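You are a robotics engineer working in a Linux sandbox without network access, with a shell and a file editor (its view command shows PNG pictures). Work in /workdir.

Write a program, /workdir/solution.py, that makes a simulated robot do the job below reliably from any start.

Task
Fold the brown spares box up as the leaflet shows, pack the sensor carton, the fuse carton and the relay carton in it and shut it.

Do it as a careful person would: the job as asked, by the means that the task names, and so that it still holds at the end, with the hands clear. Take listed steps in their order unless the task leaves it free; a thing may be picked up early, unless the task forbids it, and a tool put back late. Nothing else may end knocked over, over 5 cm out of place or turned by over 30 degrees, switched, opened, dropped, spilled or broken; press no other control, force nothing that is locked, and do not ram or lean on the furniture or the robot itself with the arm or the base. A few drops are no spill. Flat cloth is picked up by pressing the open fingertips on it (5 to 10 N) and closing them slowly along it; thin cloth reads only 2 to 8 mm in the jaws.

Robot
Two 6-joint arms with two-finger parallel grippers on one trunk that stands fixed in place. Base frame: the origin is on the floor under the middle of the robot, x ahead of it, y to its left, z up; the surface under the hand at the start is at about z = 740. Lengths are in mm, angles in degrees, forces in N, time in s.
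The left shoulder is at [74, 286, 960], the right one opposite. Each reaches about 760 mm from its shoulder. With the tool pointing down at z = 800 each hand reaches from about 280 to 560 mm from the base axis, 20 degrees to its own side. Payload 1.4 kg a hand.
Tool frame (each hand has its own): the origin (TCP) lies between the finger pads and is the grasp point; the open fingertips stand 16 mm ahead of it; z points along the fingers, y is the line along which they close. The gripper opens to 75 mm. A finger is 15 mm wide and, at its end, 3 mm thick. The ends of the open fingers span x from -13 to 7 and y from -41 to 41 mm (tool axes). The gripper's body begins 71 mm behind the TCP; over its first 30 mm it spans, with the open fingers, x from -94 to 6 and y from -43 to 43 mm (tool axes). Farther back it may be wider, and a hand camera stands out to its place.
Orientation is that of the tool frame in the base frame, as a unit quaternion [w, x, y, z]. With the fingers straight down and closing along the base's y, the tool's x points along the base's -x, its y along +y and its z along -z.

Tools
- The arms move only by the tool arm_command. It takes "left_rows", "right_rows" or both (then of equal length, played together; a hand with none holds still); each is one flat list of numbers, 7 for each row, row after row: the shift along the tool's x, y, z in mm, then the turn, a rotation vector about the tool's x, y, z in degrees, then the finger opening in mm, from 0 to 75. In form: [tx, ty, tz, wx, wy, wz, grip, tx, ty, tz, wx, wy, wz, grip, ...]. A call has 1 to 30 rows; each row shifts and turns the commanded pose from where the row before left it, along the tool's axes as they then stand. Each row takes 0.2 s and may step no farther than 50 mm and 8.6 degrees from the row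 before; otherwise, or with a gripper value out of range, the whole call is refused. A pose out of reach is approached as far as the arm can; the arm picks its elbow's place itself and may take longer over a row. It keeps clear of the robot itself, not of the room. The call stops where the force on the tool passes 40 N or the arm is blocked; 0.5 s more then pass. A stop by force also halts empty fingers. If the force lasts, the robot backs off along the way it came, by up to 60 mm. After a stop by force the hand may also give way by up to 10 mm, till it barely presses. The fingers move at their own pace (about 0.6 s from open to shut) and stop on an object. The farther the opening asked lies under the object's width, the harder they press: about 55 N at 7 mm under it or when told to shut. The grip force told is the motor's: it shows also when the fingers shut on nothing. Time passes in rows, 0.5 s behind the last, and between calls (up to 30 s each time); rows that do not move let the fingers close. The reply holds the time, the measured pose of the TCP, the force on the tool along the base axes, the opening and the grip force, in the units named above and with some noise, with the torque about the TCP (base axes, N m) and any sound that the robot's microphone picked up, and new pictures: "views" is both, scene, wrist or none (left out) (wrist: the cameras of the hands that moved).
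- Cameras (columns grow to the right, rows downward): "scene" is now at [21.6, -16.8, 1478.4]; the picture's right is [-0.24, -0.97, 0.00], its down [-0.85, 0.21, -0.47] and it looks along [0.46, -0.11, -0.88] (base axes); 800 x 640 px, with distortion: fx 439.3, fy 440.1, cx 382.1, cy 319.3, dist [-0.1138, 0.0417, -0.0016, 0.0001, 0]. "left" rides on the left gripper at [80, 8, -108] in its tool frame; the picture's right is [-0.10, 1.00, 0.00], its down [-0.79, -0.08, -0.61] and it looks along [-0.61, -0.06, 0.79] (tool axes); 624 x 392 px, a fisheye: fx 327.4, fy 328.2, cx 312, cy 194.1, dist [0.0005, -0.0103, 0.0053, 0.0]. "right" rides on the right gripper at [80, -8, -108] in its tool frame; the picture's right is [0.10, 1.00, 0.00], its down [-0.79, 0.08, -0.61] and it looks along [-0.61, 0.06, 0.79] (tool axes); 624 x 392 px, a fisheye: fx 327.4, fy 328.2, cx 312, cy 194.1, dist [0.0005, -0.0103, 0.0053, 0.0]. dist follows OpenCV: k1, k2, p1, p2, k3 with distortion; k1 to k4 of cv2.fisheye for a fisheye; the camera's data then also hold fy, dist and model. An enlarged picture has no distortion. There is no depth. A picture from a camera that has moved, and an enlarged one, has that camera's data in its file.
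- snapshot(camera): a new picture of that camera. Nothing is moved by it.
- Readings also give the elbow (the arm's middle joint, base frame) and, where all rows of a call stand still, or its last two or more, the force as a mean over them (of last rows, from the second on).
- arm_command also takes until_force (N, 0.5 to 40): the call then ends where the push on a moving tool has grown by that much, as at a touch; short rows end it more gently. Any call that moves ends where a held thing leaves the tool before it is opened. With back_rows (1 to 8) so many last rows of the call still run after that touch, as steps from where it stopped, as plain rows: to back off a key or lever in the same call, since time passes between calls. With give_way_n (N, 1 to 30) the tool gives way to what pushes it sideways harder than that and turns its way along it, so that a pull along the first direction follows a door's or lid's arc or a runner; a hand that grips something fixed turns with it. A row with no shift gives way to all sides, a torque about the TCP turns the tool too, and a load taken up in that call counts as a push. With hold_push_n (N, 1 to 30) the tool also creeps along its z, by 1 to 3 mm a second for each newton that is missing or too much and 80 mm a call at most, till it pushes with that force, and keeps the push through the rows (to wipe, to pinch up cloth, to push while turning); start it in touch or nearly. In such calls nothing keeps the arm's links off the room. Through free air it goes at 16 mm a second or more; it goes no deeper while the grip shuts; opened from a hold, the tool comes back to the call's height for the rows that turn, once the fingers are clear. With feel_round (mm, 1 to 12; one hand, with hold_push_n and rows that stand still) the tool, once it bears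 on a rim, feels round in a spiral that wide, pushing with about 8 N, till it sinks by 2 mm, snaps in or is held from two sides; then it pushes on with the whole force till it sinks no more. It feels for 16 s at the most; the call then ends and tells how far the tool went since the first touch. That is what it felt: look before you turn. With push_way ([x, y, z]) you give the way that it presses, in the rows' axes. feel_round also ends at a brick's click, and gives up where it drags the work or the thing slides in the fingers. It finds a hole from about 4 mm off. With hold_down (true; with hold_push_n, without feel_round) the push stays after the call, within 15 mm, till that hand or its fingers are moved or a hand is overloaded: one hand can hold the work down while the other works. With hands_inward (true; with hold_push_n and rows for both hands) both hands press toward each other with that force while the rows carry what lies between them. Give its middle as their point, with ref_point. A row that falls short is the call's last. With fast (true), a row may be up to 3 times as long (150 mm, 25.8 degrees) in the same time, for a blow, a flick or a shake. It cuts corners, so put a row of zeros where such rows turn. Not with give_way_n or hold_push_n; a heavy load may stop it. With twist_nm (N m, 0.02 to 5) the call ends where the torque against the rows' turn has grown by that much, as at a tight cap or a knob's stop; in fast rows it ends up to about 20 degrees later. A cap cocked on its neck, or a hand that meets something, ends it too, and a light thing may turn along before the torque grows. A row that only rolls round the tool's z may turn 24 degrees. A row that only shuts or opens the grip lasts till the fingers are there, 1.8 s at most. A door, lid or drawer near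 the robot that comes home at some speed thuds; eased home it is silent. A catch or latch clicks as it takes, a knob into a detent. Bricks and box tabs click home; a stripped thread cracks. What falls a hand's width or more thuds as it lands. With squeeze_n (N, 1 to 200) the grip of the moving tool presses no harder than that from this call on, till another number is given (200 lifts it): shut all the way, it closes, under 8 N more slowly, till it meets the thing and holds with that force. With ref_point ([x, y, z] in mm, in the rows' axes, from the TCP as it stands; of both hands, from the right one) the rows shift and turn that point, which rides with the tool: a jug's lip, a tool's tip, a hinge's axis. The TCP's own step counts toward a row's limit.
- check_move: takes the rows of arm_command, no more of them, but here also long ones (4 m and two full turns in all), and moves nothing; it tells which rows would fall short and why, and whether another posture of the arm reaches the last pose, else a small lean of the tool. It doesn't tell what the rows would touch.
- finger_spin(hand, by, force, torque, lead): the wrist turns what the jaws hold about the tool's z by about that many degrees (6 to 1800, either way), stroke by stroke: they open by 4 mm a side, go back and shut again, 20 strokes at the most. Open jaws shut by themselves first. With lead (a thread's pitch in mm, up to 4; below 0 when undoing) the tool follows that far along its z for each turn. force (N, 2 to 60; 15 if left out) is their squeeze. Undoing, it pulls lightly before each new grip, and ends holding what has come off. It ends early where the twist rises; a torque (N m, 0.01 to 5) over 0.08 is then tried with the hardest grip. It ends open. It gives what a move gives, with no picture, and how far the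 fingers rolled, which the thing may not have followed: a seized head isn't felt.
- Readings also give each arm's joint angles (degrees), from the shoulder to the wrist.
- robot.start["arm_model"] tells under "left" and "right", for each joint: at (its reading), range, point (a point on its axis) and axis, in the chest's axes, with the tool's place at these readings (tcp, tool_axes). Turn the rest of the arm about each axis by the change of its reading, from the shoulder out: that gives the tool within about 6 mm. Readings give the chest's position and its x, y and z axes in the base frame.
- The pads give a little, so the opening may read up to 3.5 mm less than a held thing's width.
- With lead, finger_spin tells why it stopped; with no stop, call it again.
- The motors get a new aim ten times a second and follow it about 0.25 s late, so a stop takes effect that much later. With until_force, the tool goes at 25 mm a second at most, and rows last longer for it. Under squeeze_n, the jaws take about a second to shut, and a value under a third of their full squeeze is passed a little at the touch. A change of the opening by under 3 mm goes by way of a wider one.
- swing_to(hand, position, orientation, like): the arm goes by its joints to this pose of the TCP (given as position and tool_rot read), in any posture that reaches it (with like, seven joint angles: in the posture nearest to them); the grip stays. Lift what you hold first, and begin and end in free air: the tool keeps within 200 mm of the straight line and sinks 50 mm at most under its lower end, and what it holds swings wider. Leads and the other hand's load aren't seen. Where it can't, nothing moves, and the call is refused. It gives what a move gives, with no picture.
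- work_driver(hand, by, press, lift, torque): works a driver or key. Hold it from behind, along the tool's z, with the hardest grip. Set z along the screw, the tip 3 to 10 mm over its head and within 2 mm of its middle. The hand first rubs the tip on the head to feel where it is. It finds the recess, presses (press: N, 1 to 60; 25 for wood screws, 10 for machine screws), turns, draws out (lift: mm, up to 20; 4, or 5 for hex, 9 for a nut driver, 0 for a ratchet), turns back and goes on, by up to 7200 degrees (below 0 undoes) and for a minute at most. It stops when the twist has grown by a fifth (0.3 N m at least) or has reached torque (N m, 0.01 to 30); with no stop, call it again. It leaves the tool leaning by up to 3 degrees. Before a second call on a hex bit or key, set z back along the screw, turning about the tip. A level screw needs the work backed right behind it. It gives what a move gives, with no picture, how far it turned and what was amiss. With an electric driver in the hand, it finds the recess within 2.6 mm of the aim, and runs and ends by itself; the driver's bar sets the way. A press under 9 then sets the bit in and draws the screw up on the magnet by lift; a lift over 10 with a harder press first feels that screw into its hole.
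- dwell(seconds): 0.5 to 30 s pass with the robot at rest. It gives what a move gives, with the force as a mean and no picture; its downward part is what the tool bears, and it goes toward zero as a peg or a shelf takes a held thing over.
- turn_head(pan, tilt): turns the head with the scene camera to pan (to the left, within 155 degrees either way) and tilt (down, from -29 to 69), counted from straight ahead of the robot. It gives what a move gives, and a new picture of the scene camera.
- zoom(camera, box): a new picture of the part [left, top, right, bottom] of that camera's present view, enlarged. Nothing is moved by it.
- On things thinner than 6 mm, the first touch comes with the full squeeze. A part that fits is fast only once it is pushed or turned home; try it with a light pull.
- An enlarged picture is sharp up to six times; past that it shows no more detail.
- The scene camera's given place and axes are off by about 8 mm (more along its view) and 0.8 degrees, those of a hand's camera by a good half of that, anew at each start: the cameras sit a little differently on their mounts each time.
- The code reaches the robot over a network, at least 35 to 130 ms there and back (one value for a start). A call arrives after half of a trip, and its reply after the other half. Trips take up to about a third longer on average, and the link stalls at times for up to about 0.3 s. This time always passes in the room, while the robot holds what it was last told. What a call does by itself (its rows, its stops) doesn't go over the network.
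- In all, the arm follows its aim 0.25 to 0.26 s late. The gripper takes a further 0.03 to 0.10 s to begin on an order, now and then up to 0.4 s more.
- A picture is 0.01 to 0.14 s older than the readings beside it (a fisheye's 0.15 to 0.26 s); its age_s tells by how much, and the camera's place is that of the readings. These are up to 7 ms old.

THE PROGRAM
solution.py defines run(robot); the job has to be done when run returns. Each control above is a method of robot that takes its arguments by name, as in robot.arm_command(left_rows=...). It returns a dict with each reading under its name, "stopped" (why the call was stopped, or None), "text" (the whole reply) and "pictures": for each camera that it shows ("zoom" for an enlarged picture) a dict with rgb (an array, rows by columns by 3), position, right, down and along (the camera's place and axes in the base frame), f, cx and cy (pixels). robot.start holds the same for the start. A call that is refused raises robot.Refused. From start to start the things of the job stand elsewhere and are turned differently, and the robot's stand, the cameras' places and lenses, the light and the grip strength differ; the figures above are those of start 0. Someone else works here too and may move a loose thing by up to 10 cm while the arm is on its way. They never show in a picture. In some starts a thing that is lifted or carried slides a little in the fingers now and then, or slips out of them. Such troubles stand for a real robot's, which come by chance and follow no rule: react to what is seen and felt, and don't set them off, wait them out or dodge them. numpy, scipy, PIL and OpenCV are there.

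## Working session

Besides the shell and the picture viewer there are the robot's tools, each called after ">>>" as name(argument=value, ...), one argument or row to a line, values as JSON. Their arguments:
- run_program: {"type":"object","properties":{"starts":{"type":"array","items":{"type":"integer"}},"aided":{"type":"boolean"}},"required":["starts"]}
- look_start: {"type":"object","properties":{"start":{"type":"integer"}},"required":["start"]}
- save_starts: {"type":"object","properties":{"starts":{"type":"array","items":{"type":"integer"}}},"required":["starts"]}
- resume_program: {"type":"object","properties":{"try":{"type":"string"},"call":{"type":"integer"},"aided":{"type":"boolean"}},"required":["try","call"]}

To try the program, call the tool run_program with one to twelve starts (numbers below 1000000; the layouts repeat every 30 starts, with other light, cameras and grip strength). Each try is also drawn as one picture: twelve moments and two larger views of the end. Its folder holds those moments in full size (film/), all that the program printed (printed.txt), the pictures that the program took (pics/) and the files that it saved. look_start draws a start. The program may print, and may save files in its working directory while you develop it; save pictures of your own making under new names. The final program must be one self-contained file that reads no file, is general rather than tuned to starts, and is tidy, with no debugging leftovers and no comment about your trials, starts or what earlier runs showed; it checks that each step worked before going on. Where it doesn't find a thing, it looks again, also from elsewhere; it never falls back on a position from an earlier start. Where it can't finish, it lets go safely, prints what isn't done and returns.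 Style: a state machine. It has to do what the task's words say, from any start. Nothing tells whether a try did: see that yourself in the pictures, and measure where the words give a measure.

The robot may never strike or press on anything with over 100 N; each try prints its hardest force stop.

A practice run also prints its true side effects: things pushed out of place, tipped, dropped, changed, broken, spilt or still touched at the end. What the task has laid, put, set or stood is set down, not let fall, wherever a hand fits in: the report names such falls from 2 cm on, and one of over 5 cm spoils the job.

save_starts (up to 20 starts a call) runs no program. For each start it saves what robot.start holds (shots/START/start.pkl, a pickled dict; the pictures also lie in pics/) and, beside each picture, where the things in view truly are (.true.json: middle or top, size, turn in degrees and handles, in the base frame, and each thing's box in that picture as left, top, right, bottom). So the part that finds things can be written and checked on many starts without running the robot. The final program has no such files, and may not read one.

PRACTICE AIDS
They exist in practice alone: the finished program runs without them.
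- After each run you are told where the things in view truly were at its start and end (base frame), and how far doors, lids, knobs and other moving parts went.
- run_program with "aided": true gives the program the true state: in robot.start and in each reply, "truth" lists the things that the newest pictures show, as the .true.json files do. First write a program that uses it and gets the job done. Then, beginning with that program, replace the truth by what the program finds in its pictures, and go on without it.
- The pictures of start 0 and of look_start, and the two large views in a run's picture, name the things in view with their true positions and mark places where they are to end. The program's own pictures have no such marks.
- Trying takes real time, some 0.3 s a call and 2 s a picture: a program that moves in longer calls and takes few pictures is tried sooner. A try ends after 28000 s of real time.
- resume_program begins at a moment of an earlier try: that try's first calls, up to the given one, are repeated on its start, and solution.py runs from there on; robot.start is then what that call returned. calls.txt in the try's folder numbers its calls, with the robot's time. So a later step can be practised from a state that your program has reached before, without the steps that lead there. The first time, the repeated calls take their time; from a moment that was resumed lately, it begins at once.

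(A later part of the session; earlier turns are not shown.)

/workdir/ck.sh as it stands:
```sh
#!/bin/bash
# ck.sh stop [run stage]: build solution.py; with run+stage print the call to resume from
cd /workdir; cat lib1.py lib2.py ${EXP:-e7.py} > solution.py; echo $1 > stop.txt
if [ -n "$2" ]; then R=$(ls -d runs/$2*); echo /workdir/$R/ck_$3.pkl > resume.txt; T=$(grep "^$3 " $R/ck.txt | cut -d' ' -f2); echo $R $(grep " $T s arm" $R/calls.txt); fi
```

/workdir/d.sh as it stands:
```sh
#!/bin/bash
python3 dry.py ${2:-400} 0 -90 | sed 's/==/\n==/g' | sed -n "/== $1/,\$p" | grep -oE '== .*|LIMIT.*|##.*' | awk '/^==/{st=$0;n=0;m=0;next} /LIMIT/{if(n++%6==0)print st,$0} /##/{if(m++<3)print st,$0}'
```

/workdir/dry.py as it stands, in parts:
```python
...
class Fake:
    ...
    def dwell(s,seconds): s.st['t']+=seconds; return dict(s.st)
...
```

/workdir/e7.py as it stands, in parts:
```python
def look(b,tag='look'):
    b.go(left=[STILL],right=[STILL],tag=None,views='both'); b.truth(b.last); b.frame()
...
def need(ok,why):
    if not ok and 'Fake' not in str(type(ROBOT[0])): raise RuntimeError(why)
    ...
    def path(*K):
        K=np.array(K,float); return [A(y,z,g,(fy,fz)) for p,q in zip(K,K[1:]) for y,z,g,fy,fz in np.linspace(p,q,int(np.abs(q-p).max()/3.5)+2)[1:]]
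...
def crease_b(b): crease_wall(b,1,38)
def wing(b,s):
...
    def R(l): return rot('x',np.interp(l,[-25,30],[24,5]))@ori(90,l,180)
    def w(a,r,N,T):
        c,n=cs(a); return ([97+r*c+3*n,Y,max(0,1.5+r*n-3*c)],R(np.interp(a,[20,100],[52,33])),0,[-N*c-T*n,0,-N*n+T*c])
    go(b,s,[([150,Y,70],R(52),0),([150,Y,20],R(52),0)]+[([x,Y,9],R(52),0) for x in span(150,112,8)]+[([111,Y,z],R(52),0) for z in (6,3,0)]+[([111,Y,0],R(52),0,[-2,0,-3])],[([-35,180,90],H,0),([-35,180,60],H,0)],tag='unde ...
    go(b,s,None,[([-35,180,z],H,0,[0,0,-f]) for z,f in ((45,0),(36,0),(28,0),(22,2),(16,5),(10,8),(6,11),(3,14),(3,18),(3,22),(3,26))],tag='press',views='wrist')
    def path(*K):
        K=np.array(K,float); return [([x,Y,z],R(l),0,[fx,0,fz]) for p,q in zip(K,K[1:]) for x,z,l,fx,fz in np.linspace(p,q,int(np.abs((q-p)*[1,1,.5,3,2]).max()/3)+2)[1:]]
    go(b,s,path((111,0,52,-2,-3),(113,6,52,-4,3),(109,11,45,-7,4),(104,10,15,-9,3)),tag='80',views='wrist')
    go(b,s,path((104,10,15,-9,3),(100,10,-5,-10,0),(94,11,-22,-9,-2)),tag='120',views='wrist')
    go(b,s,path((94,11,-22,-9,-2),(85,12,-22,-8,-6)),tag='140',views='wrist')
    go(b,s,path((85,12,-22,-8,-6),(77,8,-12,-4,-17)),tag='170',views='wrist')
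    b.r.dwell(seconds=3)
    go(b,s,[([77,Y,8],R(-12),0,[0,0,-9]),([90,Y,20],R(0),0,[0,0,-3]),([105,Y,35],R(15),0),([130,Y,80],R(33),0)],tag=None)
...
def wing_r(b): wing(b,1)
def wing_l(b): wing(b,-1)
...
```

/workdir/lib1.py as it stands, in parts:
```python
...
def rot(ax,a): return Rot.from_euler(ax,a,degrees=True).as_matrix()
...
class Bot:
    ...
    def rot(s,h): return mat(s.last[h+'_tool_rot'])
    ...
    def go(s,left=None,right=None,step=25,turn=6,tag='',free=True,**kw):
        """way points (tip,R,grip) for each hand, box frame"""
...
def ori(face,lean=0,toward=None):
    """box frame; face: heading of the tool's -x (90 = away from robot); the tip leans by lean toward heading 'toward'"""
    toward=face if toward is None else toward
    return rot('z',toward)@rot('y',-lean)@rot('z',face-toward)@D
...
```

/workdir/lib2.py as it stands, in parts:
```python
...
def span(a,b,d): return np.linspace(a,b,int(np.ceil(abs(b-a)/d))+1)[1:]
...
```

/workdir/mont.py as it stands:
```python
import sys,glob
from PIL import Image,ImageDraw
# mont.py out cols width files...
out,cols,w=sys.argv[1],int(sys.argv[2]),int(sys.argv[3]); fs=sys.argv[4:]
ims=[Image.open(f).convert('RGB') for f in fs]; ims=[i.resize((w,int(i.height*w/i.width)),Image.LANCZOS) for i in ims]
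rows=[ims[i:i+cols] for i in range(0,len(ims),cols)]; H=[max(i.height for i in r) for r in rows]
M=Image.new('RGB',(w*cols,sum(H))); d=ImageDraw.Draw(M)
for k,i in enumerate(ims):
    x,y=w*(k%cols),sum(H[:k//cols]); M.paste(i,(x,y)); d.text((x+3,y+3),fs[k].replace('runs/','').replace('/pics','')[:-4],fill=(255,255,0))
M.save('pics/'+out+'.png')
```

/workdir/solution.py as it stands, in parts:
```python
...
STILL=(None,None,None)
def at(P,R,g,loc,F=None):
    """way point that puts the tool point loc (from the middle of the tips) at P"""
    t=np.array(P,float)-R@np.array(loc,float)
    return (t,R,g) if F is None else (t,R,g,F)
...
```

>>> resume_program(
  try="056_start9",
  call=118,
  aided=true,
)

```text
start 9: the program ran to its end; ended at 389 s after 21 calls; force stops 0; side effects: none; picture: runs/058_start9/film.png
truly, at the start (base frame, mm): brown spares box middle [382.0, -9.0, 741.0], turned -100.0 degrees; sensor carton middle [440.0, 360.0, 752.0], turned -113.0 degrees; brown spares box inside top [383.0, -9.0, 743.0], turned -100.0 degrees; fuse carton middle [457.0, -315.0, 750.0], turned -175.0 degrees; relay carton middle [311.0, -227.0, 753.0], turned 16.0 degrees; brown spares box left front ear middle [312.0, 126.0, 741.0], turned to 0.0 degrees (shut 90.0, open 0.0); brown spares box front wall middle [292.0, 7.0, 741.0], turned to -0.0 degrees (shut 90.0, open 0.0); brown spares box left side middle [403.0, 110.0, 741.0], turned to 0.0 degrees (shut 90.0, open 0.0); brown spares box wall top middle [270.0, 11.0, 741.0], turned to -0.0 degrees (shut 90.0, open 0.0); brown spares box inner wall middle [249.0, 15.0, 741.0], turned to -0.0 degrees (shut 90.0, open 0.0); brown spares box left back ear middle [491.0, 94.0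, 741.0], turned to 0.0 degrees (shut 90.0, open 0.0); brown spares box back wall middle [471.0, -24.0, 741.0], turned to -0.0 degrees (shut 90.0, open 0.0); brown spares box right front ear middle [271.0, -111.0, 741.0], turned to 0.0 degrees (shut 90.0, open 0.0); brown spares box right side middle [361.0, -127.0, 741.0], turned to 0.0 degrees (shut 90.0, open 0.0); brown spares box right back ear middle [449.0, -143.0, 741.0], turned to 0.0 degrees (shut 90.0, open 0.0); brown spares box left lid wing middle [577.0, 70.0, 741.0], turned to 0.0 degrees (shut 90.0, open 0.0)
truly, at the end (base frame, mm): brown spares box middle [355.0, -1.0, 741.0], turned -92.0 degrees; sensor carton middle [440.0, 360.0, 752.0], turned -113.0 degrees; brown spares box inside top [357.0, -1.0, 743.0], turned -92.0 degrees; fuse carton middle [457.0, -315.0, 750.0], turned -175.0 degrees; relay carton middle [311.0, -227.0, 753.0], turned 16.0 degrees; brown spares box left lid wing middle [535.0, 102.0, 771.0], turned to 20.5 degrees (shut 90.0, open 0.0); brown spares box right lid wing middle [524.0, -102.0, 780.0], turned to 100.8 degrees (shut 90.0, open 0.0); brown spares box right back ear middle [422.0, -84.0, 760.0], turned to 85.2 degrees (shut 90.0, open 0.0); brown spares box left back ear middle [426.0, 76.0, 760.0], turned to 92.0 degrees (shut 90.0, open 0.0); brown spares box lid middle [529.0, -8.0, 766.0], turned to -0.3 degrees (shut 90.0, open 0.0); brown spares box lid flap middle [608.0, -11.0, 785.0], turned to 0.2 degrees (shut 90.0, open 0.0); brown spares box right side middle [351.0, -102.0, 761.0], turned to 90.7 degrees (shut 90.0, open 0.0); brown spares box back wall middle [446.0, -5.0, 746.0], turned to 13.7 degrees (shut 90.0, open 0.0); brown spares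 box left side middle [360.0, 100.0, 761.0], turned to 90.3 degrees (shut 90.0, open 0.0); brown spares box wall top middle [287.0, 2.0, 780.0], turned to 87.6 degrees (shut 90.0, open 0.0); brown spares box inner wall middle [291.0, 1.0, 761.0], turned to 91.3 degrees (shut 90.0, open 0.0)
truly, parts that move: brown spares box left front ear turns from 90 (shut) to 0 (open) degrees: 0 at the start, 0 to 0 on the way, 0 at the end; brown spares box front wall turns from 90 (shut) to 0 (open) degrees: -0 at the start, -0 to 89.2 on the way, 89.2 at the end; brown spares box left side turns from 90 (shut) to 0 (open) degrees: 0 at the start, 0 to 90.3 on the way, 90.3 at the end; brown spares box wall top turns from 90 (shut) to 0 (open) degrees: -0 at the start, -0 to 87.6 on the way, 87.6 at the end; brown spares box inner wall turns from 90 (shut) to 0 (open) degrees: -0 at the start, -0 to 91.3 on the way, 91.3 at the end; brown spares box left back ear turns from 90 (shut) to 0 (open) degrees: 0 at the start, 0 to 92 on the way, 92 at the end; brown spares box back wall turns from 90 (shut) to 0 (open) degrees: -0 at the start, -0 to 14.5 on the way, 13.7 at the end; brown spares box right front ear turns from 90 (shut) to 0 (open) degrees: 0 at the start, 0 to 0 on the way, 0 at the end
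 F [ 2.3 -5.9  4.6] g 0.0
       BW=14 FW=89 LBE=92 LLW=1 LS=90 RBE=85 RLW=1 RS=91 WT=88 box [362, -1, 741] -92 tilt 0
118 press  t340.6 l tip [-34.9 171.2  -3.5] err [ 0.1 -8.8 -6.5] F [-4.6  1.7 24.3] g 0.0
       BW=14 FW=89 LBE=92 LLW=2 LS=90 RBE=85 RLW=29 RS=91 WT=88 box [361, -2, 759] -91 tilt 14
119 80     t344.2 r tip [ 94.4 186.8  16.5] err [-9.6 -1.2  6.5] F [ 3.1 10.9 -2.8] g 0.0
       BW=14 FW=89 LBE=92 LLW=2 LS=90 RBE=85 RLW=85 RS=91 WT=88 box [361, -2, 759] -91 tilt 14
120 120    t346.3 r tip [ 85.5 187.2  17.9] err [-8.5 -0.8  6.9] F [10.2 -5.4  0.6] g 0.0
       BW=14 FW=89 LBE=92 LLW=2 LS=90 RBE=85 RLW=124 RS=91 WT=88 box [361, -2, 759] -91 tilt 14
121 140    t347.8 r tip [ 84.1 187.5  17.2] err [-0.9 -0.5  5.2] F [11.1 -6.5  4.5] g 0.0
       BW=14 FW=89 LBE=92 LLW=2 LS=90 RBE=85 RLW=126 RS=91 WT=88 box [361, -2, 759] -91 tilt 14
122 170    t350.0 r tip [ 81.  185.4   5.2] err [ 4.  -2.6 -2.8] F [-2.4  4.9 12.8] g 0.0
       BW=14 FW=89 LBE=92 LLW=2 LS=90 RBE=85 RLW=172 RS=91 WT=88 box [361, -2, 759] -91 tilt 14
       BW=14 IW=91 LBE=92 LLW=2 LS=90 RBE=85 RLW=101 RS=91 WT=88 box [358, -2, 741] -92 tilt 0
== wing_l
127 under  t365.8 l tip [-110.7  188.4   -1.1] err [ 0.3  0.4 -1.1] F [-3.  -3.3  4.6] g 0.0
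127 under  t365.8 r tip [ 32.  181.1  65.1] err [-3.   1.1  5.1] F [0.1 0.  1.5] g 0.0
       BW=14 FW=89 LBE=92 LLW=2 LS=90 RBE=85 RLW=101 RS=91 WT=88 box [358, -2, 741] -92 tilt 0
128 press  t368.6 r tip [ 37.6 170.   -2.5] err [  2.6 -10.   -5.5] F [ 6.  -1.4 25.3] g 0.0
       BW=14 FW=89 LBE=92 LLW=22 LS=90 RBE=85 RLW=101 RS=91 WT=88 box [357, -1, 758] -93 tilt 14
129 80     t372.4 l tip [-111.4  192.7    8.6] err [-7.4  4.7 -1.4] F [-6.4 10.9 -3.9] g 0.0
       BW=14 FW=89 LBE=92 LLW=30 LS=90 RBE=85 RLW=101 RS=91 WT=88 box [357, -1, 758] -93 tilt 14
130 120    t374.4 l tip [-108.   195.7   24.1] err [-14.    7.7  13.1] F [-12.   -4.8   3.7] g 0.0
       BW=14 FW=89 LBE=92 LLW=45 LS=90 RBE=85 RLW=101 RS=91 WT=88 box [357, -1, 758] -93 tilt 14
131 140    t375.9 l tip [-110.3  196.8   17.7] err [-25.3   8.8   5.7] F [-11.6   0.5   5.3] g 0.0
       BW=14 FW=89 LBE=92 LLW=35 LS=90 RBE=85 RLW=101 RS=91 WT=88 box [357, -1, 758] -93 tilt 14
132 170    t378.1 l tip [-119.3  192.2    3.9] err [-42.3   4.2  -4.1] F [-2.4  7.7 12.1] g 0.0
       BW=14 FW=89 LBE=92 LLW=16 LS=90 RBE=85 RLW=101 RS=91 WT=88 box [357, -1, 758] -93 tilt 14
       BW=14 IW=91 LBE=92 LLW=20 LS=90 RBE=85 RLW=101 RS=91 WT=88 box [355, -1, 741] -92 tilt 0
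FAILED wing
```

```bash
cd /workdir && R=runs/058_start9/pics; ls $R/*left.png; python3 mont.py a 3 620 $(ls $R/*left.png | tail -6)
```

```text
runs/058_start9/pics/158_left.png
runs/058_start9/pics/159_left.png
runs/058_start9/pics/168_left.png
runs/058_start9/pics/170_left.png
runs/058_start9/pics/172_left.png
runs/058_start9/pics/173_left.png
runs/058_start9/pics/174_left.png
runs/058_start9/pics/175_left.png
runs/058_start9/pics/180_left.png
```

View /workdir/pics/a.png

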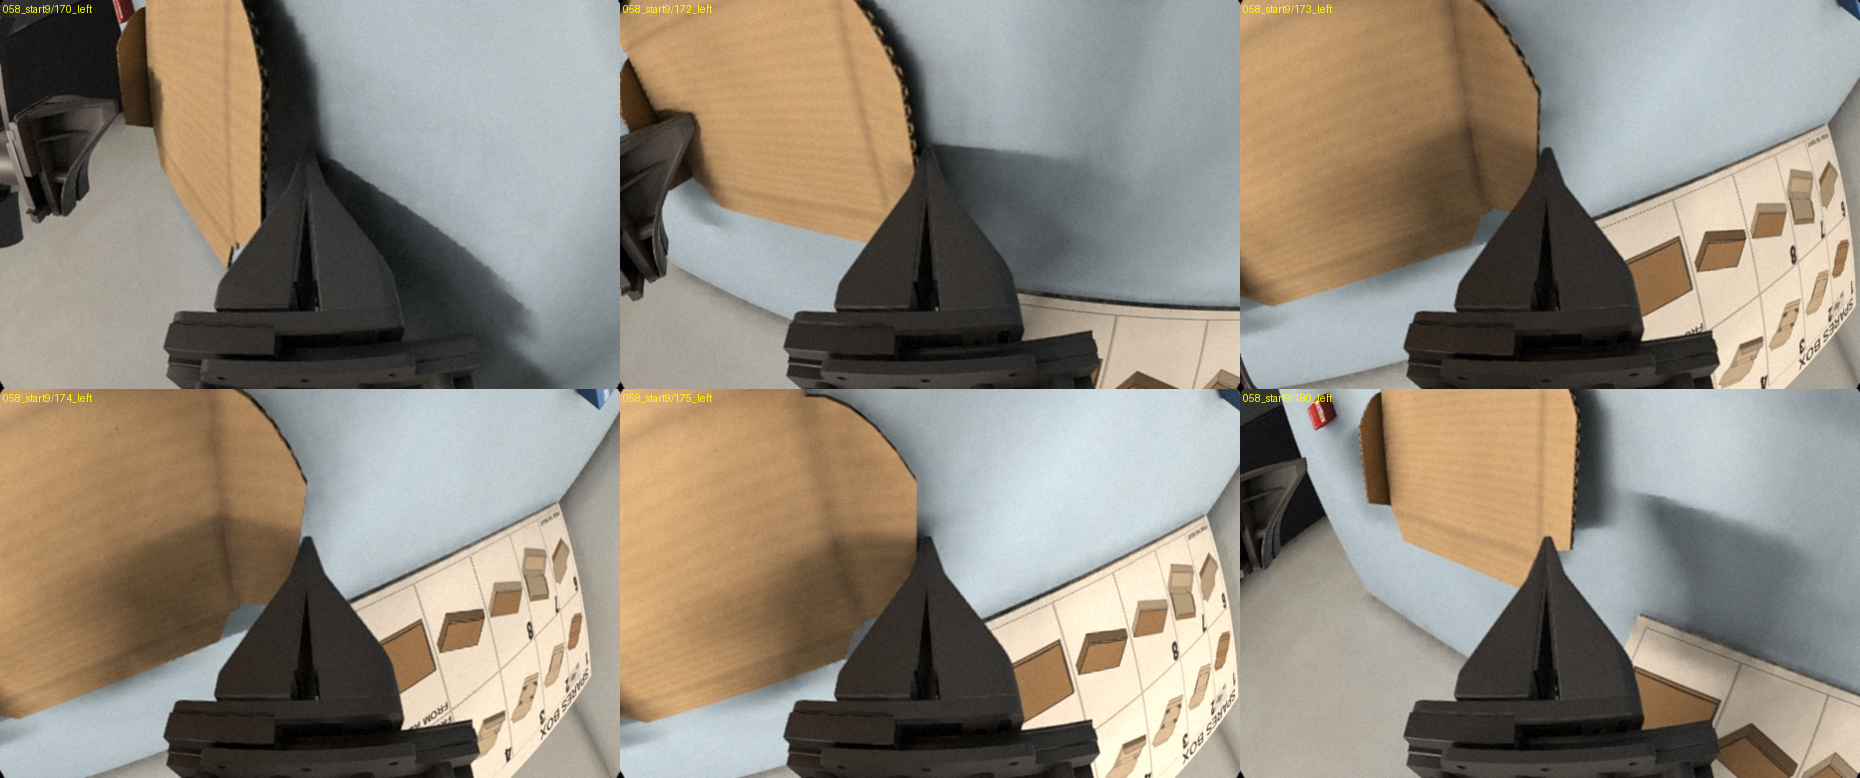

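```bash
cd /workdir && python3 - <<'E'
s=open('e7.py').read()
s=s.replace("""path((111,0,52,-2,-3),(113,6,52,-4,3),(109,11,45,-7,4),(104,10,15,-9,3)),tag='80'""","""path((111,0,52,-2,-3),(113,7,52,-5,5),(111,16,50,-8,6),(106,20,42,-10,4),(100,12,15,-11,1)),tag='80'""")
s=s.replace("path((104,10,15,-9,3),(100,10,-5,-10,0),(94,11,-22,-9,-2))","path((100,12,15,-11,1),(97,10,-5,-11,0),(93,10,-22,-10,-2))")
s=s.replace("""path((94,11,-22,-9,-2),(85,12,-22,-8,-6)),tag='140',views='wrist')
    go(b,s,path((85,12""","""path((93,10,-22,-10,-2),(85,12""")
open('e7.py','w').write(s)
E
./ck.sh none 056 crease_b; ./d.sh wing_r; ./ck.sh flap
```

```text
runs/056_start9 118 332.9 s arm_command
== flap LIMIT right [ 17.2  61.8  20.   89.8  38.2 -68.1]
== flap LIMIT right [ 20.7  68.   13.8  89.8  37.9 -63.6]
== shut ## t440.6 hands 133 table 46 xmin 174
== shut ## t446.6 hands 95 table 29 xmin 174
== shut ## t448.8 hands 76 table 44 xmin 177
```

>>> resume_program(
  try="056_start9",
  call=118,
  aided=true,
)

```text
start 9: the program ran to its end; ended at 361 s after 9 calls; force stops 0; side effects: none; picture: runs/059_start9/film.png
truly, at the start (base frame, mm): brown spares box middle [382.0, -9.0, 741.0], turned -100.0 degrees; sensor carton middle [440.0, 360.0, 752.0], turned -113.0 degrees; brown spares box inside top [383.0, -9.0, 743.0], turned -100.0 degrees; fuse carton middle [457.0, -315.0, 750.0], turned -175.0 degrees; relay carton middle [311.0, -227.0, 753.0], turned 16.0 degrees; brown spares box left front ear middle [312.0, 126.0, 741.0], turned to 0.0 degrees (shut 90.0, open 0.0); brown spares box front wall middle [292.0, 7.0, 741.0], turned to -0.0 degrees (shut 90.0, open 0.0); brown spares box left side middle [403.0, 110.0, 741.0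], turned to 0.0 degrees (shut 90.0, open 0.0); brown spares box wall top middle [270.0, 11.0, 741.0], turned to -0.0 degrees (shut 90.0, open 0.0); brown spares box inner wall middle [249.0, 15.0, 741.0], turned to -0.0 degrees (shut 90.0, open 0.0); brown spares box left back ear middle [491.0, 94.0, 741.0], turned to 0.0 degrees (shut 90.0, open 0.0); brown spares box back wall middle [471.0, -24.0, 741.0], turned to -0.0 degrees (shut 90.0, open 0.0); brown spares box right front ear middle [271.0, -111.0, 741.0], turned to 0.0 degrees (shut 90.0, open 0.0); brown spares box right side middle [361.0, -127.0, 741.0], turned to 0.0 degrees (shut 90.0, open 0.0); brown spares box right back ear middle [449.0, -143.0, 741.0], turned to 0.0 degrees (shut 90.0, open 0.0); brown spares box left lid wing middle [577.0, 70.0, 741.0], turned to 0.0 degrees (shut 90.0, open 0.0)
truly, at the end (base frame, mm): brown spares box middle [358.0, -2.0, 741.0], turned -92.0 degrees; sensor carton middle [440.0, 360.0, 752.0], turned -113.0 degrees; brown spares box inside top [360.0, -2.0, 743.0], turned -92.0 degrees; fuse carton middle [457.0, -315.0, 750.0], turned -175.0 degrees; relay carton middle [311.0, -227.0, 753.0], turned 16.0 degrees; brown spares box right lid wing middle [528.0, -109.0, 780.0], turned to 69.4 degrees (shut 90.0, open 0.0); brown spares box left lid wing middle [537.0, 104.0, 767.0], turned to 1.5 degrees (shut 90.0, open 0.0); brown spares box left back ear middle [428.0, 76.0, 760.0], turned to 92.0 degrees (shut 90.0, open 0.0); brown spares box right back ear middle [426.0, -84.0, 760.0], turned to 85.2 degrees (shut 90.0, open 0.0); brown spares box lid middle [532.0, -7.0, 766.0], turned to -0.4 degrees (shut 90.0, open 0.0); brown spares box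 lid flap middle [610.0, -9.0, 785.0], turned to 0.3 degrees (shut 90.0, open 0.0); brown spares box left side middle [361.0, 99.0, 761.0], turned to 90.3 degrees (shut 90.0, open 0.0); brown spares box back wall middle [449.0, -5.0, 746.0], turned to 13.9 degrees (shut 90.0, open 0.0); brown spares box right side middle [355.0, -103.0, 761.0], turned to 90.7 degrees (shut 90.0, open 0.0); brown spares box wall top middle [290.0, 0.0, 780.0], turned to 87.6 degrees (shut 90.0, open 0.0); brown spares box inner wall middle [294.0, 0.0, 761.0], turned to 91.3 degrees (shut 90.0, open 0.0)
truly, parts that move: brown spares box left front ear turns from 90 (shut) to 0 (open) degrees: 0 at the start, 0 to 0 on the way, 0 at the end; brown spares box front wall turns from 90 (shut) to 0 (open) degrees: -0 at the start, -0 to 89.2 on the way, 89.2 at the end; brown spares box left side turns from 90 (shut) to 0 (open) degrees: 0 at the start, 0 to 90.3 on the way, 90.3 at the end; brown spares box wall top turns from 90 (shut) to 0 (open) degrees: -0 at the start, -0 to 87.6 on the way, 87.6 at the end; brown spares box inner wall turns from 90 (shut) to 0 (open) degrees: -0 at the start, -0 to 91.3 on the way, 91.3 at the end; brown spares box left back ear turns from 90 (shut) to 0 (open) degrees: 0 at the start, 0 to 92 on the way, 92 at the end; brown spares box back wall turns from 90 (shut) to 0 (open) degrees: -0 at the start, -0 to 14.5 on the way, 13.9 at the end; brown spares box right front ear turns from 90 (shut) to 0 (open) degrees: 0 at the start, 0 to 0 on the way, 0 at the end
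       BW=14 FW=89 IW=91 LBE=92 LLW=1 LS=90 RBE=85 RLW=1 RS=91 WT=88 box [362, -1, 741] -93 tilt 0
== wing_r
117 under  t337.7 l tip [-33.3 182.3  61.8] err [1.7 2.3 1.8] F [-0.8  1.2  1.5] g 0.0
117 under  t337.7 r tip [108.5 187.9   1. ] err [-2.5 -0.1  1. ] F [ 2.3 -5.9  4.6] g 0.0
       BW=14 FW=89 LBE=92 LLW=1 LS=90 RBE=85 RLW=1 RS=91 WT=88 box [362, -1, 741] -92 tilt 0
118 press  t340.6 l tip [-34.9 171.2  -3.5] err [ 0.1 -8.8 -6.5] F [-4.6  1.7 24.3] g 0.0
       BW=14 FW=89 LBE=92 LLW=2 LS=90 RBE=85 RLW=29 RS=91 WT=88 box [361, -2, 759] -91 tilt 14
119 80     t344.8 r tip [ 93.3 186.   16.5] err [-6.7 -2.   4.5] F [ 5.6  9.3 -0.9] g 0.0
       BW=14 FW=89 LBE=92 LLW=2 LS=90 RBE=85 RLW=86 RS=91 WT=88 box [361, -2, 759] -91 tilt 14
120 120    t347.0 r tip [ 84.8 186.5  17.2] err [-8.2 -1.5  7.2] F [12.6 -7.4  1. ] g 0.0
       BW=14 FW=89 LBE=92 LLW=2 LS=90 RBE=85 RLW=124 RS=91 WT=88 box [361, -2, 759] -91 tilt 14
121 170    t350.0 r tip [ 95.9 182.1   1.4] err [18.9 -5.9 -6.6] F [-0.7  5.7 12. ] g 0.0
       BW=14 FW=89 LBE=92 LLW=2 LS=90 RBE=85 RLW=123 RS=91 WT=88 box [361, -2, 759] -91 tilt 14
       BW=14 IW=91 LBE=92 LLW=2 LS=90 RBE=85 RLW=69 RS=91 WT=88 box [358, -2, 741] -92 tilt 0
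FAILED wing
```

```bash
cd /workdir && python3 - <<'E'
s=open('e7.py').read()
a=s.index("def wing(b,s):"); e=s.index("def wing_r")
s=s[:a]+"""def wing(b,s):
    Y=188; H=rot('x',12)@ori(90,36,0); P=[-35,180,3]
    def R(l): return rot('x',np.interp(l,[-25,30],[24,5]))@ori(np.interp(l,[-25,15],[160,90]),l,180)
    def path(*K):
        K=np.array(K,float); return [([x,Y,z],R(l),0,[fx,0,fz]) for p,q in zip(K,K[1:]) for x,z,l,fx,fz in np.linspace(p,q,int(np.abs((q-p)*[1,1,.5,3,2]).max()/3)+2)[1:]]
    go(b,s,[([150,Y,70],R(52),0),([150,Y,20],R(52),0)]+[([x,Y,9],R(52),0) for x in span(150,112,8)]+[([111,Y,z],R(52),0) for z in (6,3,0)]+[([111,Y,0],R(52),0,[-2,0,-3])],[([-35,180,90],H,0),([-35,180,60],H,0)],tag=None)
    go(b,s,None,[([-35,180,z],H,0,[0,0,-f]) for z,f in ((45,0),(36,0),(28,0),(22,2),(16,5),(10,8),(6,11),(3,14),(3,18),(3,22),(3,26))],tag=None)
    go(b,s,path((111,0,52,-2,-3),(113,7,52,-5,5),(111,16,50,-8,6),(106,20,42,-10,4),(100,12,15,-11,1)),tag='80',views='wrist')
    go(b,s,path((100,12,15,-11,1),(97,9,-5,-11,-2),(93,8,-25,-9,-7)),tag='150',views='wrist')
    go(b,s,path((93,8,-25,-9,-7),(86,7,-25,-8,-12),(84,6,-25,-6,-16)),tag='170',views='wrist')
    b.r.dwell(seconds=3)
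    go(b,s,[([84,Y,8],R(-25),0,[0,0,-9]),([95,Y,20],R(-20),0,[0,0,-3]),([105,Y,35],R(-10),0),([130,Y,80],R(20),0)],tag=None)
    go(b,s,None,[(P,H,0),([-35,180,15],H,0),([-35,180,30],H,0),([-35,180,90],H,0),([-130,150,100],H,0)],tag=None); look(b); need(b.ang.get(NM[s]+'LW',0)>75,'wing')
"""+s[e:]
open('e7.py','w').write(s)
E
./ck.sh none 056 crease_b; ./d.sh wing_r; ./ck.sh flap
```

```text
runs/056_start9 118 332.9 s arm_command
== wing_r ## t334.2 hands 7 table 22 xmin 416
== wing_r ## t336.2 hands 5 table 22 xmin 416
== wing_r ## t343.4 hands 4 table 22 xmin 416
== wing_l ## t362.8 hands 6 table 22 xmin 416
== wing_l ## t364.8 hands 1 table 22 xmin 416
== wing_l ## t372.0 hands 4 table 22 xmin 416
== flap LIMIT right [ 17.2  61.8  20.   89.8  38.2 -68.1]
== flap LIMIT right [ 20.7  68.   13.8  89.8  37.9 -63.6]
== shut ## t445.0 hands 133 table 46 xmin 174
== shut ## t451.0 hands 95 table 29 xmin 174
== shut ## t453.2 hands 76 table 44 xmin 177
```

```bash
cd /workdir && python3 - <<'E'
s=open('e7.py').read()
a=s.index("def wing(b,s):"); e=s.index("def wing_r")
w=s[a:e].replace("H=rot('x',12)@ori(90,36,0)","H=rot('x',6)@ori(90,48,0)").replace("-25","-18").replace("[160,90]","[175,90]").replace("R(-20)","R(-15)").replace("[24,5]","[22,5]")
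open('e7.py','w').write(s[:a]+w+s[e:])
E
./ck.sh none 056 crease_b; ./d.sh wing_r; ./ck.sh flap
```

```text
runs/056_start9 118 332.9 s arm_command
== wing_r ## t337.0 hands 22 table 21 xmin 436
== wing_r ## t344.4 hands 24 table 21 xmin 436
== wing_l ## t366.8 hands 22 table 22 xmin 435
== wing_l ## t374.2 hands 23 table 22 xmin 435
== flap LIMIT right [ 17.2  61.8  20.   89.8  38.2 -68.1]
== flap LIMIT right [ 20.7  68.   13.8  89.8  37.9 -63.6]
== shut ## t447.4 hands 133 table 46 xmin 174
== shut ## t453.4 hands 95 table 29 xmin 174
== shut ## t455.6 hands 76 table 44 xmin 177
```

>>> resume_program(
  try="056_start9",
  call=118,
  aided=true,
)

```text
start 9: the program ran to its end; ended at 364 s after 9 calls; force stops 0; side effects: none; picture: runs/060_start9/film.png
truly, at the start (base frame, mm): brown spares box middle [382.0, -9.0, 741.0], turned -100.0 degrees; sensor carton middle [440.0, 360.0, 752.0], turned -113.0 degrees; brown spares box inside top [383.0, -9.0, 743.0], turned -100.0 degrees; fuse carton middle [457.0, -315.0, 750.0], turned -175.0 degrees; relay carton middle [311.0, -227.0, 753.0], turned 16.0 degrees; brown spares box left front ear middle [312.0, 126.0, 741.0], turned to 0.0 degrees (shut 90.0, open 0.0); brown spares box front wall middle [292.0, 7.0, 741.0], turned to -0.0 degrees (shut 90.0, open 0.0); brown spares box left side middle [403.0, 110.0, 741.0], turned to 0.0 degrees (shut 90.0, open 0.0); brown spares box wall top middle [270.0, 11.0, 741.0], turned to -0.0 degrees (shut 90.0, open 0.0); brown spares box inner wall middle [249.0, 15.0, 741.0], turned to -0.0 degrees (shut 90.0, open 0.0); brown spares box left back ear middle [491.0, 94.0, 741.0], turned to 0.0 degrees (shut 90.0, open 0.0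); brown spares box back wall middle [471.0, -24.0, 741.0], turned to -0.0 degrees (shut 90.0, open 0.0); brown spares box right front ear middle [271.0, -111.0, 741.0], turned to 0.0 degrees (shut 90.0, open 0.0); brown spares box right side middle [361.0, -127.0, 741.0], turned to 0.0 degrees (shut 90.0, open 0.0); brown spares box right back ear middle [449.0, -143.0, 741.0], turned to 0.0 degrees (shut 90.0, open 0.0); brown spares box left lid wing middle [577.0, 70.0, 741.0], turned to 0.0 degrees (shut 90.0, open 0.0)
truly, at the end (base frame, mm): brown spares box middle [358.0, 1.0, 741.0], turned -92.0 degrees; sensor carton middle [440.0, 360.0, 752.0], turned -113.0 degrees; brown spares box inside top [360.0, 1.0, 743.0], turned -92.0 degrees; fuse carton middle [457.0, -315.0, 750.0], turned -175.0 degrees; relay carton middle [311.0, -227.0, 753.0], turned 16.0 degrees; brown spares box right lid wing middle [528.0, -109.0, 778.0], turned to 55.1 degrees (shut 90.0, open 0.0); brown spares box left lid wing middle [537.0, 107.0, 767.0], turned to 1.5 degrees (shut 90.0, open 0.0); brown spares box left back ear middle [428.0, 79.0, 760.0], turned to 92.0 degrees (shut 90.0, open 0.0); brown spares box right back ear middle [425.0, -80.0, 760.0], turned to 85.3 degrees (shut 90.0, open 0.0); brown spares box lid middle [531.0, -4.0, 766.0], turned to -0.3 degrees (shut 90.0, open 0.0); brown spares box lid flap middle [610.0, -7.0, 785.0], turned to 0.2 degrees (shut 90.0, open 0.0); brown spares box left side middle [361.0, 103.0, 761.0], turned to 90.3 degrees (shut 90.0, open 0.0); brown spares box back wall middle [448.0, -1.0, 746.0], turned to 13.8 degrees (shut 90.0, open 0.0); brown spares box right side middle [355.0, -100.0, 761.0], turned to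 90.7 degrees (shut 90.0, open 0.0); brown spares box wall top middle [289.0, 4.0, 780.0], turned to 87.6 degrees (shut 90.0, open 0.0); brown spares box inner wall middle [293.0, 3.0, 761.0], turned to 91.3 degrees (shut 90.0, open 0.0)
truly, parts that move: brown spares box left front ear turns from 90 (shut) to 0 (open) degrees: 0 at the start, 0 to 0 on the way, 0 at the end; brown spares box front wall turns from 90 (shut) to 0 (open) degrees: -0 at the start, -0 to 89.2 on the way, 89.2 at the end; brown spares box left side turns from 90 (shut) to 0 (open) degrees: 0 at the start, 0 to 90.3 on the way, 90.3 at the end; brown spares box wall top turns from 90 (shut) to 0 (open) degrees: -0 at the start, -0 to 87.6 on the way, 87.6 at the end; brown spares box inner wall turns from 90 (shut) to 0 (open) degrees: -0 at the start, -0 to 91.3 on the way, 91.3 at the end; brown spares box left back ear turns from 90 (shut) to 0 (open) degrees: 0 at the start, 0 to 92 on the way, 92 at the end; brown spares box back wall turns from 90 (shut) to 0 (open) degrees: -0 at the start, -0 to 14.5 on the way, 13.8 at the end; brown spares box right front ear turns from 90 (shut) to 0 (open) degrees: 0 at the start, 0 to 0 on the way, 0 at the end
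       BW=14 FW=89 IW=91 LBE=92 LLW=1 LS=90 RBE=85 RLW=1 RS=91 WT=88 box [362, -1, 741] -93 tilt 0
== wing_r
119 80     t344.8 r tip [ 91.  184.5  15.7] err [-9.  -3.5  3.7] F [ 4.   9.1 -0.6] g 0.0
       BW=14 IW=91 LBE=92 LLW=2 LS=90 RBE=85 RLW=85 RS=91 WT=88 box [360, 2, 759] -92 tilt 14
120 150    t349.6 r tip [ 46.3 180.3   3.7] err [-46.7  -7.7  -4.3] F [ 5.1 -7.5  4.4] g 0.0
       BW=14 IW=91 LBE=92 LLW=2 LS=90 RBE=85 RLW=64 RS=91 WT=88 box [360, 2, 759] -92 tilt 14
121 170    t351.7 r tip [ 47.4 179.6   2.2] err [-36.6  -8.4  -3.8] F [ 3.2 -8.2 13.5] g 0.0
       BW=14 IW=91 LBE=92 LLW=2 LS=90 RBE=85 RLW=55 RS=91 WT=88 box [358, 1, 741] -92 tilt 0
FAILED wing
```

```bash
cd /workdir && python3 - <<'E'
s=open('e7.py').read()
a=s.index("def wing(b,s):"); e=s.index("def wing_r")
s=s[:a]+"""def wing(b,s):
    Y=188; H=rot('x',12)@ori(90,36,0); P=[-35,180,3]
    def R(l): return rot('x',np.interp(l,[-25,30],[24,5]))@ori(90,l,180)
    def path(*K):
        K=np.array(K,float); return [([x,Y,z],R(l),0,[fx,0,fz]) for p,q in zip(K,K[1:]) for x,z,l,fx,fz in np.linspace(p,q,int(np.abs((q-p)*[1,1,.5,3,2]).max()/3)+2)[1:]]
    go(b,s,[([150,Y,70],R(52),0),([150,Y,20],R(52),0)]+[([x,Y,9],R(52),0) for x in span(150,112,8)]+[([111,Y,z],R(52),0) for z in (6,3,0)]+[([111,Y,0],R(52),0,[-2,0,-3])],[([-35,180,90],H,0),([-35,180,60],H,0)],tag=None)
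    go(b,s,None,[([-35,180,z],H,0,[0,0,-f]) for z,f in ((45,0),(36,0),(28,0),(22,2),(16,5),(10,8),(6,11),(3,14),(3,18),(3,22),(3,28))],tag=None)
    go(b,s,path((111,0,52,-2,-3),(113,7,52,-5,5),(111,16,50,-8,6),(106,20,42,-10,4),(100,12,15,-11,1)),tag='80',views='wrist')
    go(b,s,path((100,12,15,-11,1),(97,10,-5,-11,0),(93,10,-22,-10,-2)),tag='120',views='wrist')
    go(b,s,path((93,10,-22,-10,-2),(84,13,-22,-12,-6),(79,9,-20,-10,-12),(77,5,-16,-6,-17)),tag='170',views='wrist')
    b.r.dwell(seconds=3)
    go(b,s,[([77,Y,8],R(-12),0,[0,0,-9]),([90,Y,20],R(0),0,[0,0,-3]),([105,Y,35],R(15),0),([130,Y,80],R(33),0)],tag=None)
    go(b,s,None,[(P,H,0),([-35,180,15],H,0),([-35,180,30],H,0),([-35,180,90],H,0),([-130,150,100],H,0)],tag=None); look(b); need(b.ang.get(NM[s]+'LW',0)>75,'wing')
"""+s[e:]
open('e7.py','w').write(s)
E
./ck.sh none 056 crease_b; ./d.sh wing_r; ./ck.sh flap
```

```text
runs/056_start9 118 332.9 s arm_command
== flap LIMIT right [ 17.2  61.8  20.   89.8  38.2 -68.1]
== flap LIMIT right [ 20.7  68.   13.8  89.8  37.9 -63.6]
== shut ## t441.8 hands 133 table 46 xmin 174
== shut ## t447.8 hands 95 table 29 xmin 174
== shut ## t450.0 hands 76 table 44 xmin 177
```

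>>> resume_program(
  try="056_start9",
  call=118,
  aided=true,
)

```text
start 9: the program ran to its end; ended at 362 s after 9 calls; force stops 0; side effects: none; picture: runs/061_start9/film.png
truly, at the start (base frame, mm): brown spares box middle [382.0, -9.0, 741.0], turned -100.0 degrees; sensor carton middle [440.0, 360.0, 752.0], turned -113.0 degrees; brown spares box inside top [383.0, -9.0, 743.0], turned -100.0 degrees; fuse carton middle [457.0, -315.0, 750.0], turned -175.0 degrees; relay carton middle [311.0, -227.0, 753.0], turned 16.0 degrees; brown spares box left front ear middle [312.0, 126.0, 741.0], turned to 0.0 degrees (shut 90.0, open 0.0); brown spares box front wall middle [292.0, 7.0, 741.0], turned to -0.0 degrees (shut 90.0, open 0.0); brown spares box left side middle [403.0, 110.0, 741.0], turned to 0.0 degrees (shut 90.0, open 0.0); brown spares box wall top middle [270.0, 11.0, 741.0], turned to -0.0 degrees (shut 90.0, open 0.0); brown spares box inner wall middle [249.0, 15.0, 741.0], turned to -0.0 degrees (shut 90.0, open 0.0); brown spares box left back ear middle [491.0, 94.0, 741.0], turned to 0.0 degrees (shut 90.0, open 0.0); brown spares box back wall middle [471.0, -24.0, 741.0], turned to -0.0 degrees (shut 90.0, open 0.0); brown spares box right front ear middle [271.0, -111.0, 741.0], turned to 0.0 degrees (shut 90.0, open 0.0); brown spares box right side middle [361.0, -127.0, 741.0], turned to 0.0 degrees (shut 90.0, open 0.0); brown spares box right back ear middle [449.0, -143.0, 741.0], turned to 0.0 degrees (shut 90.0, open 0.0); brown spares box left lid wing middle [577.0, 70.0, 741.0], turned to 0.0 degrees (shut 90.0, open 0.0)
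truly, at the end (base frame, mm): brown spares box middle [358.0, -3.0, 741.0], turned -91.0 degrees; sensor carton middle [440.0, 360.0, 752.0], turned -113.0 degrees; brown spares box inside top [359.0, -3.0, 743.0], turned -91.0 degrees; fuse carton middle [457.0, -315.0, 750.0], turned -175.0 degrees; relay carton middle [311.0, -227.0, 753.0], turned 16.0 degrees; brown spares box right lid wing middle [528.0, -110.0, 779.0], turned to 64.8 degrees (shut 90.0, open 0.0); brown spares box left lid wing middle [536.0, 104.0, 767.0], turned to 1.5 degrees (shut 90.0, open 0.0); brown spares box left back ear middle [427.0, 75.0, 760.0], turned to 92.0 degrees (shut 90.0, open 0.0); brown spares box right back ear middle [426.0, -84.0, 760.0], turned to 85.2 degrees (shut 90.0, open 0.0); brown spares box lid middle [531.0, -7.0, 766.0], turned to -0.3 degrees (shut 90.0, open 0.0); brown spares box lid flap middle [610.0, -9.0, 786.0], turned to 0.2 degrees (shut 90.0, open 0.0); brown spares box left side middle [360.0, 98.0, 761.0], turned to 90.3 degrees (shut 90.0, open 0.0); brown spares box back wall middle [448.0, -5.0, 746.0], turned to 14.0 degrees (shut 90.0, open 0.0); brown spares box right side middle [355.0, -104.0, 761.0], turned to 90.7 degrees (shut 90.0, open 0.0); brown spares box wall top middle [289.0, -1.0, 780.0], turned to 87.6 degrees (shut 90.0, open 0.0); brown spares box inner wall middle [293.0, -1.0, 761.0], turned to 91.3 degrees (shut 90.0, open 0.0)
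truly, parts that move: brown spares box left front ear turns from 90 (shut) to 0 (open) degrees: 0 at the start, 0 to 0 on the way, 0 at the end; brown spares box front wall turns from 90 (shut) to 0 (open) degrees: -0 at the start, -0 to 89.2 on the way, 89.2 at the end; brown spares box left side turns from 90 (shut) to 0 (open) degrees: 0 at the start, 0 to 90.3 on the way, 90.3 at the end; brown spares box wall top turns from 90 (shut) to 0 (open) degrees: -0 at the start, -0 to 87.6 on the way, 87.6 at the end; brown spares box inner wall turns from 90 (shut) to 0 (open) degrees: -0 at the start, -0 to 91.3 on the way, 91.3 at the end; brown spares box left back ear turns from 90 (shut) to 0 (open) degrees: 0 at the start, 0 to 92 on the way, 92 at the end; brown spares box back wall turns from 90 (shut) to 0 (open) degrees: -0 at the start, -0 to 14.5 on the way, 14 at the end; brown spares box right front ear turns from 90 (shut) to 0 (open) degrees: 0 at the start, 0 to 0 on the way, 0 at the end
       BW=14 FW=89 IW=91 LBE=92 LLW=1 LS=90 RBE=85 RLW=1 RS=91 WT=88 box [362, -1, 741] -93 tilt 0
== wing_r
119 80     t344.8 r tip [ 93.1 186.   16.5] err [-6.9 -2.   4.5] F [ 4.5 10.  -0.7] g 0.0
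       BW=14 IW=91 LBE=92 LLW=2 LS=90 RBE=85 RLW=87 RS=91 WT=88 box [360, -3, 759] -91 tilt 14
120 120    t347.1 r tip [ 84.9 186.1  17.5] err [-8.1 -1.9  7.5] F [12.7 -7.6  0. ] g 0.0
       BW=14 IW=91 LBE=92 LLW=2 LS=90 RBE=85 RLW=124 RS=91 WT=88 box [360, -3, 759] -91 tilt 14
121 170    t351.0 r tip [ 40.4 174.1   3.3] err [-36.6 -13.9  -1.7] F [-4.6  1.1 13.5] g 0.0
       BW=14 IW=91 LBE=92 LLW=2 LS=90 RBE=85 RLW=78 RS=91 WT=88 box [360, -3, 759] -91 tilt 14
       BW=14 IW=91 LBE=92 LLW=2 LS=90 RBE=85 RLW=65 RS=91 WT=88 box [358, -3, 741] -91 tilt 0
FAILED wing
```

```bash
cd /workdir && python3 - <<'E'
s=open('e7.py').read()
a=s.index("    go(b,s,path((111,0,52"); e=s.index("    go(b,s,None,[(P,H,0),([-35,180,15]")
s=s[:a]+"""    go(b,s,path((111,0,52,-2,-3),(113,7,52,-5,5),(111,16,50,-8,6),(106,19,42,-10,4),(100,10,15,-11,0),(97,7,-5,-11,-1),(93,6,-22,-10,-4))+[STILL]*4,tag='120',views='wrist')
    def J(z,g,l=-17,F=(0,0)): return at([48,Y,z],R(l),g,(0,g/2,0),[F[0],0,F[1]])
    go(b,s,[([100,Y,10],R(-22),0,[-5,0,-2]),([115,Y,15],R(-20),0),([115,Y,55],R(-17),0),J(45,40),J(42,75),STILL,J(20,75),J(12,75),J(7,75),J(3,75),J(3,75,F=(0,-4)),J(3,75,F=(0,-24))],tag='strad',views='wrist')
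    go(b,s,[J(3,g,F=(np.interp(g,[30,50,70],[-2,-6,-2]),-24)) for g in span(75,28,3.5)],tag='close',views='wrist')
    go(b,s,[J(3,28,l,(-1,-26)) for l in (-14,-11,-8,-5)],tag='flat',views='wrist')
    b.r.dwell(seconds=3)
    go(b,s,[J(3,28,-10,(0,-14)),J(3,40,-17,(0,-8)),J(3,60),J(5,75),J(50,75),([130,Y,90],R(20),0)],tag=None)
"""+s[e:]
open('e7.py','w').write(s)
E
./ck.sh none 056 crease_b; ./d.sh wing_r; ./ck.sh flap; python3 -c "
exec(open('solution.py').read()); print(ori(90))"
```

```text
runs/056_start9 118 332.9 s arm_command
== flap LIMIT right [ 17.2  61.8  20.   89.8  38.2 -68.1]
== flap LIMIT right [ 20.7  68.   13.8  89.8  37.9 -63.6]
== shut ## t453.8 hands 133 table 46 xmin 174
== shut ## t459.8 hands 95 table 29 xmin 174
== shut ## t462.0 hands 76 table 44 xmin 177
[[-0. -1.  0.]
 [-1.  0.  0.]
 [ 0.  0. -1.]]
```

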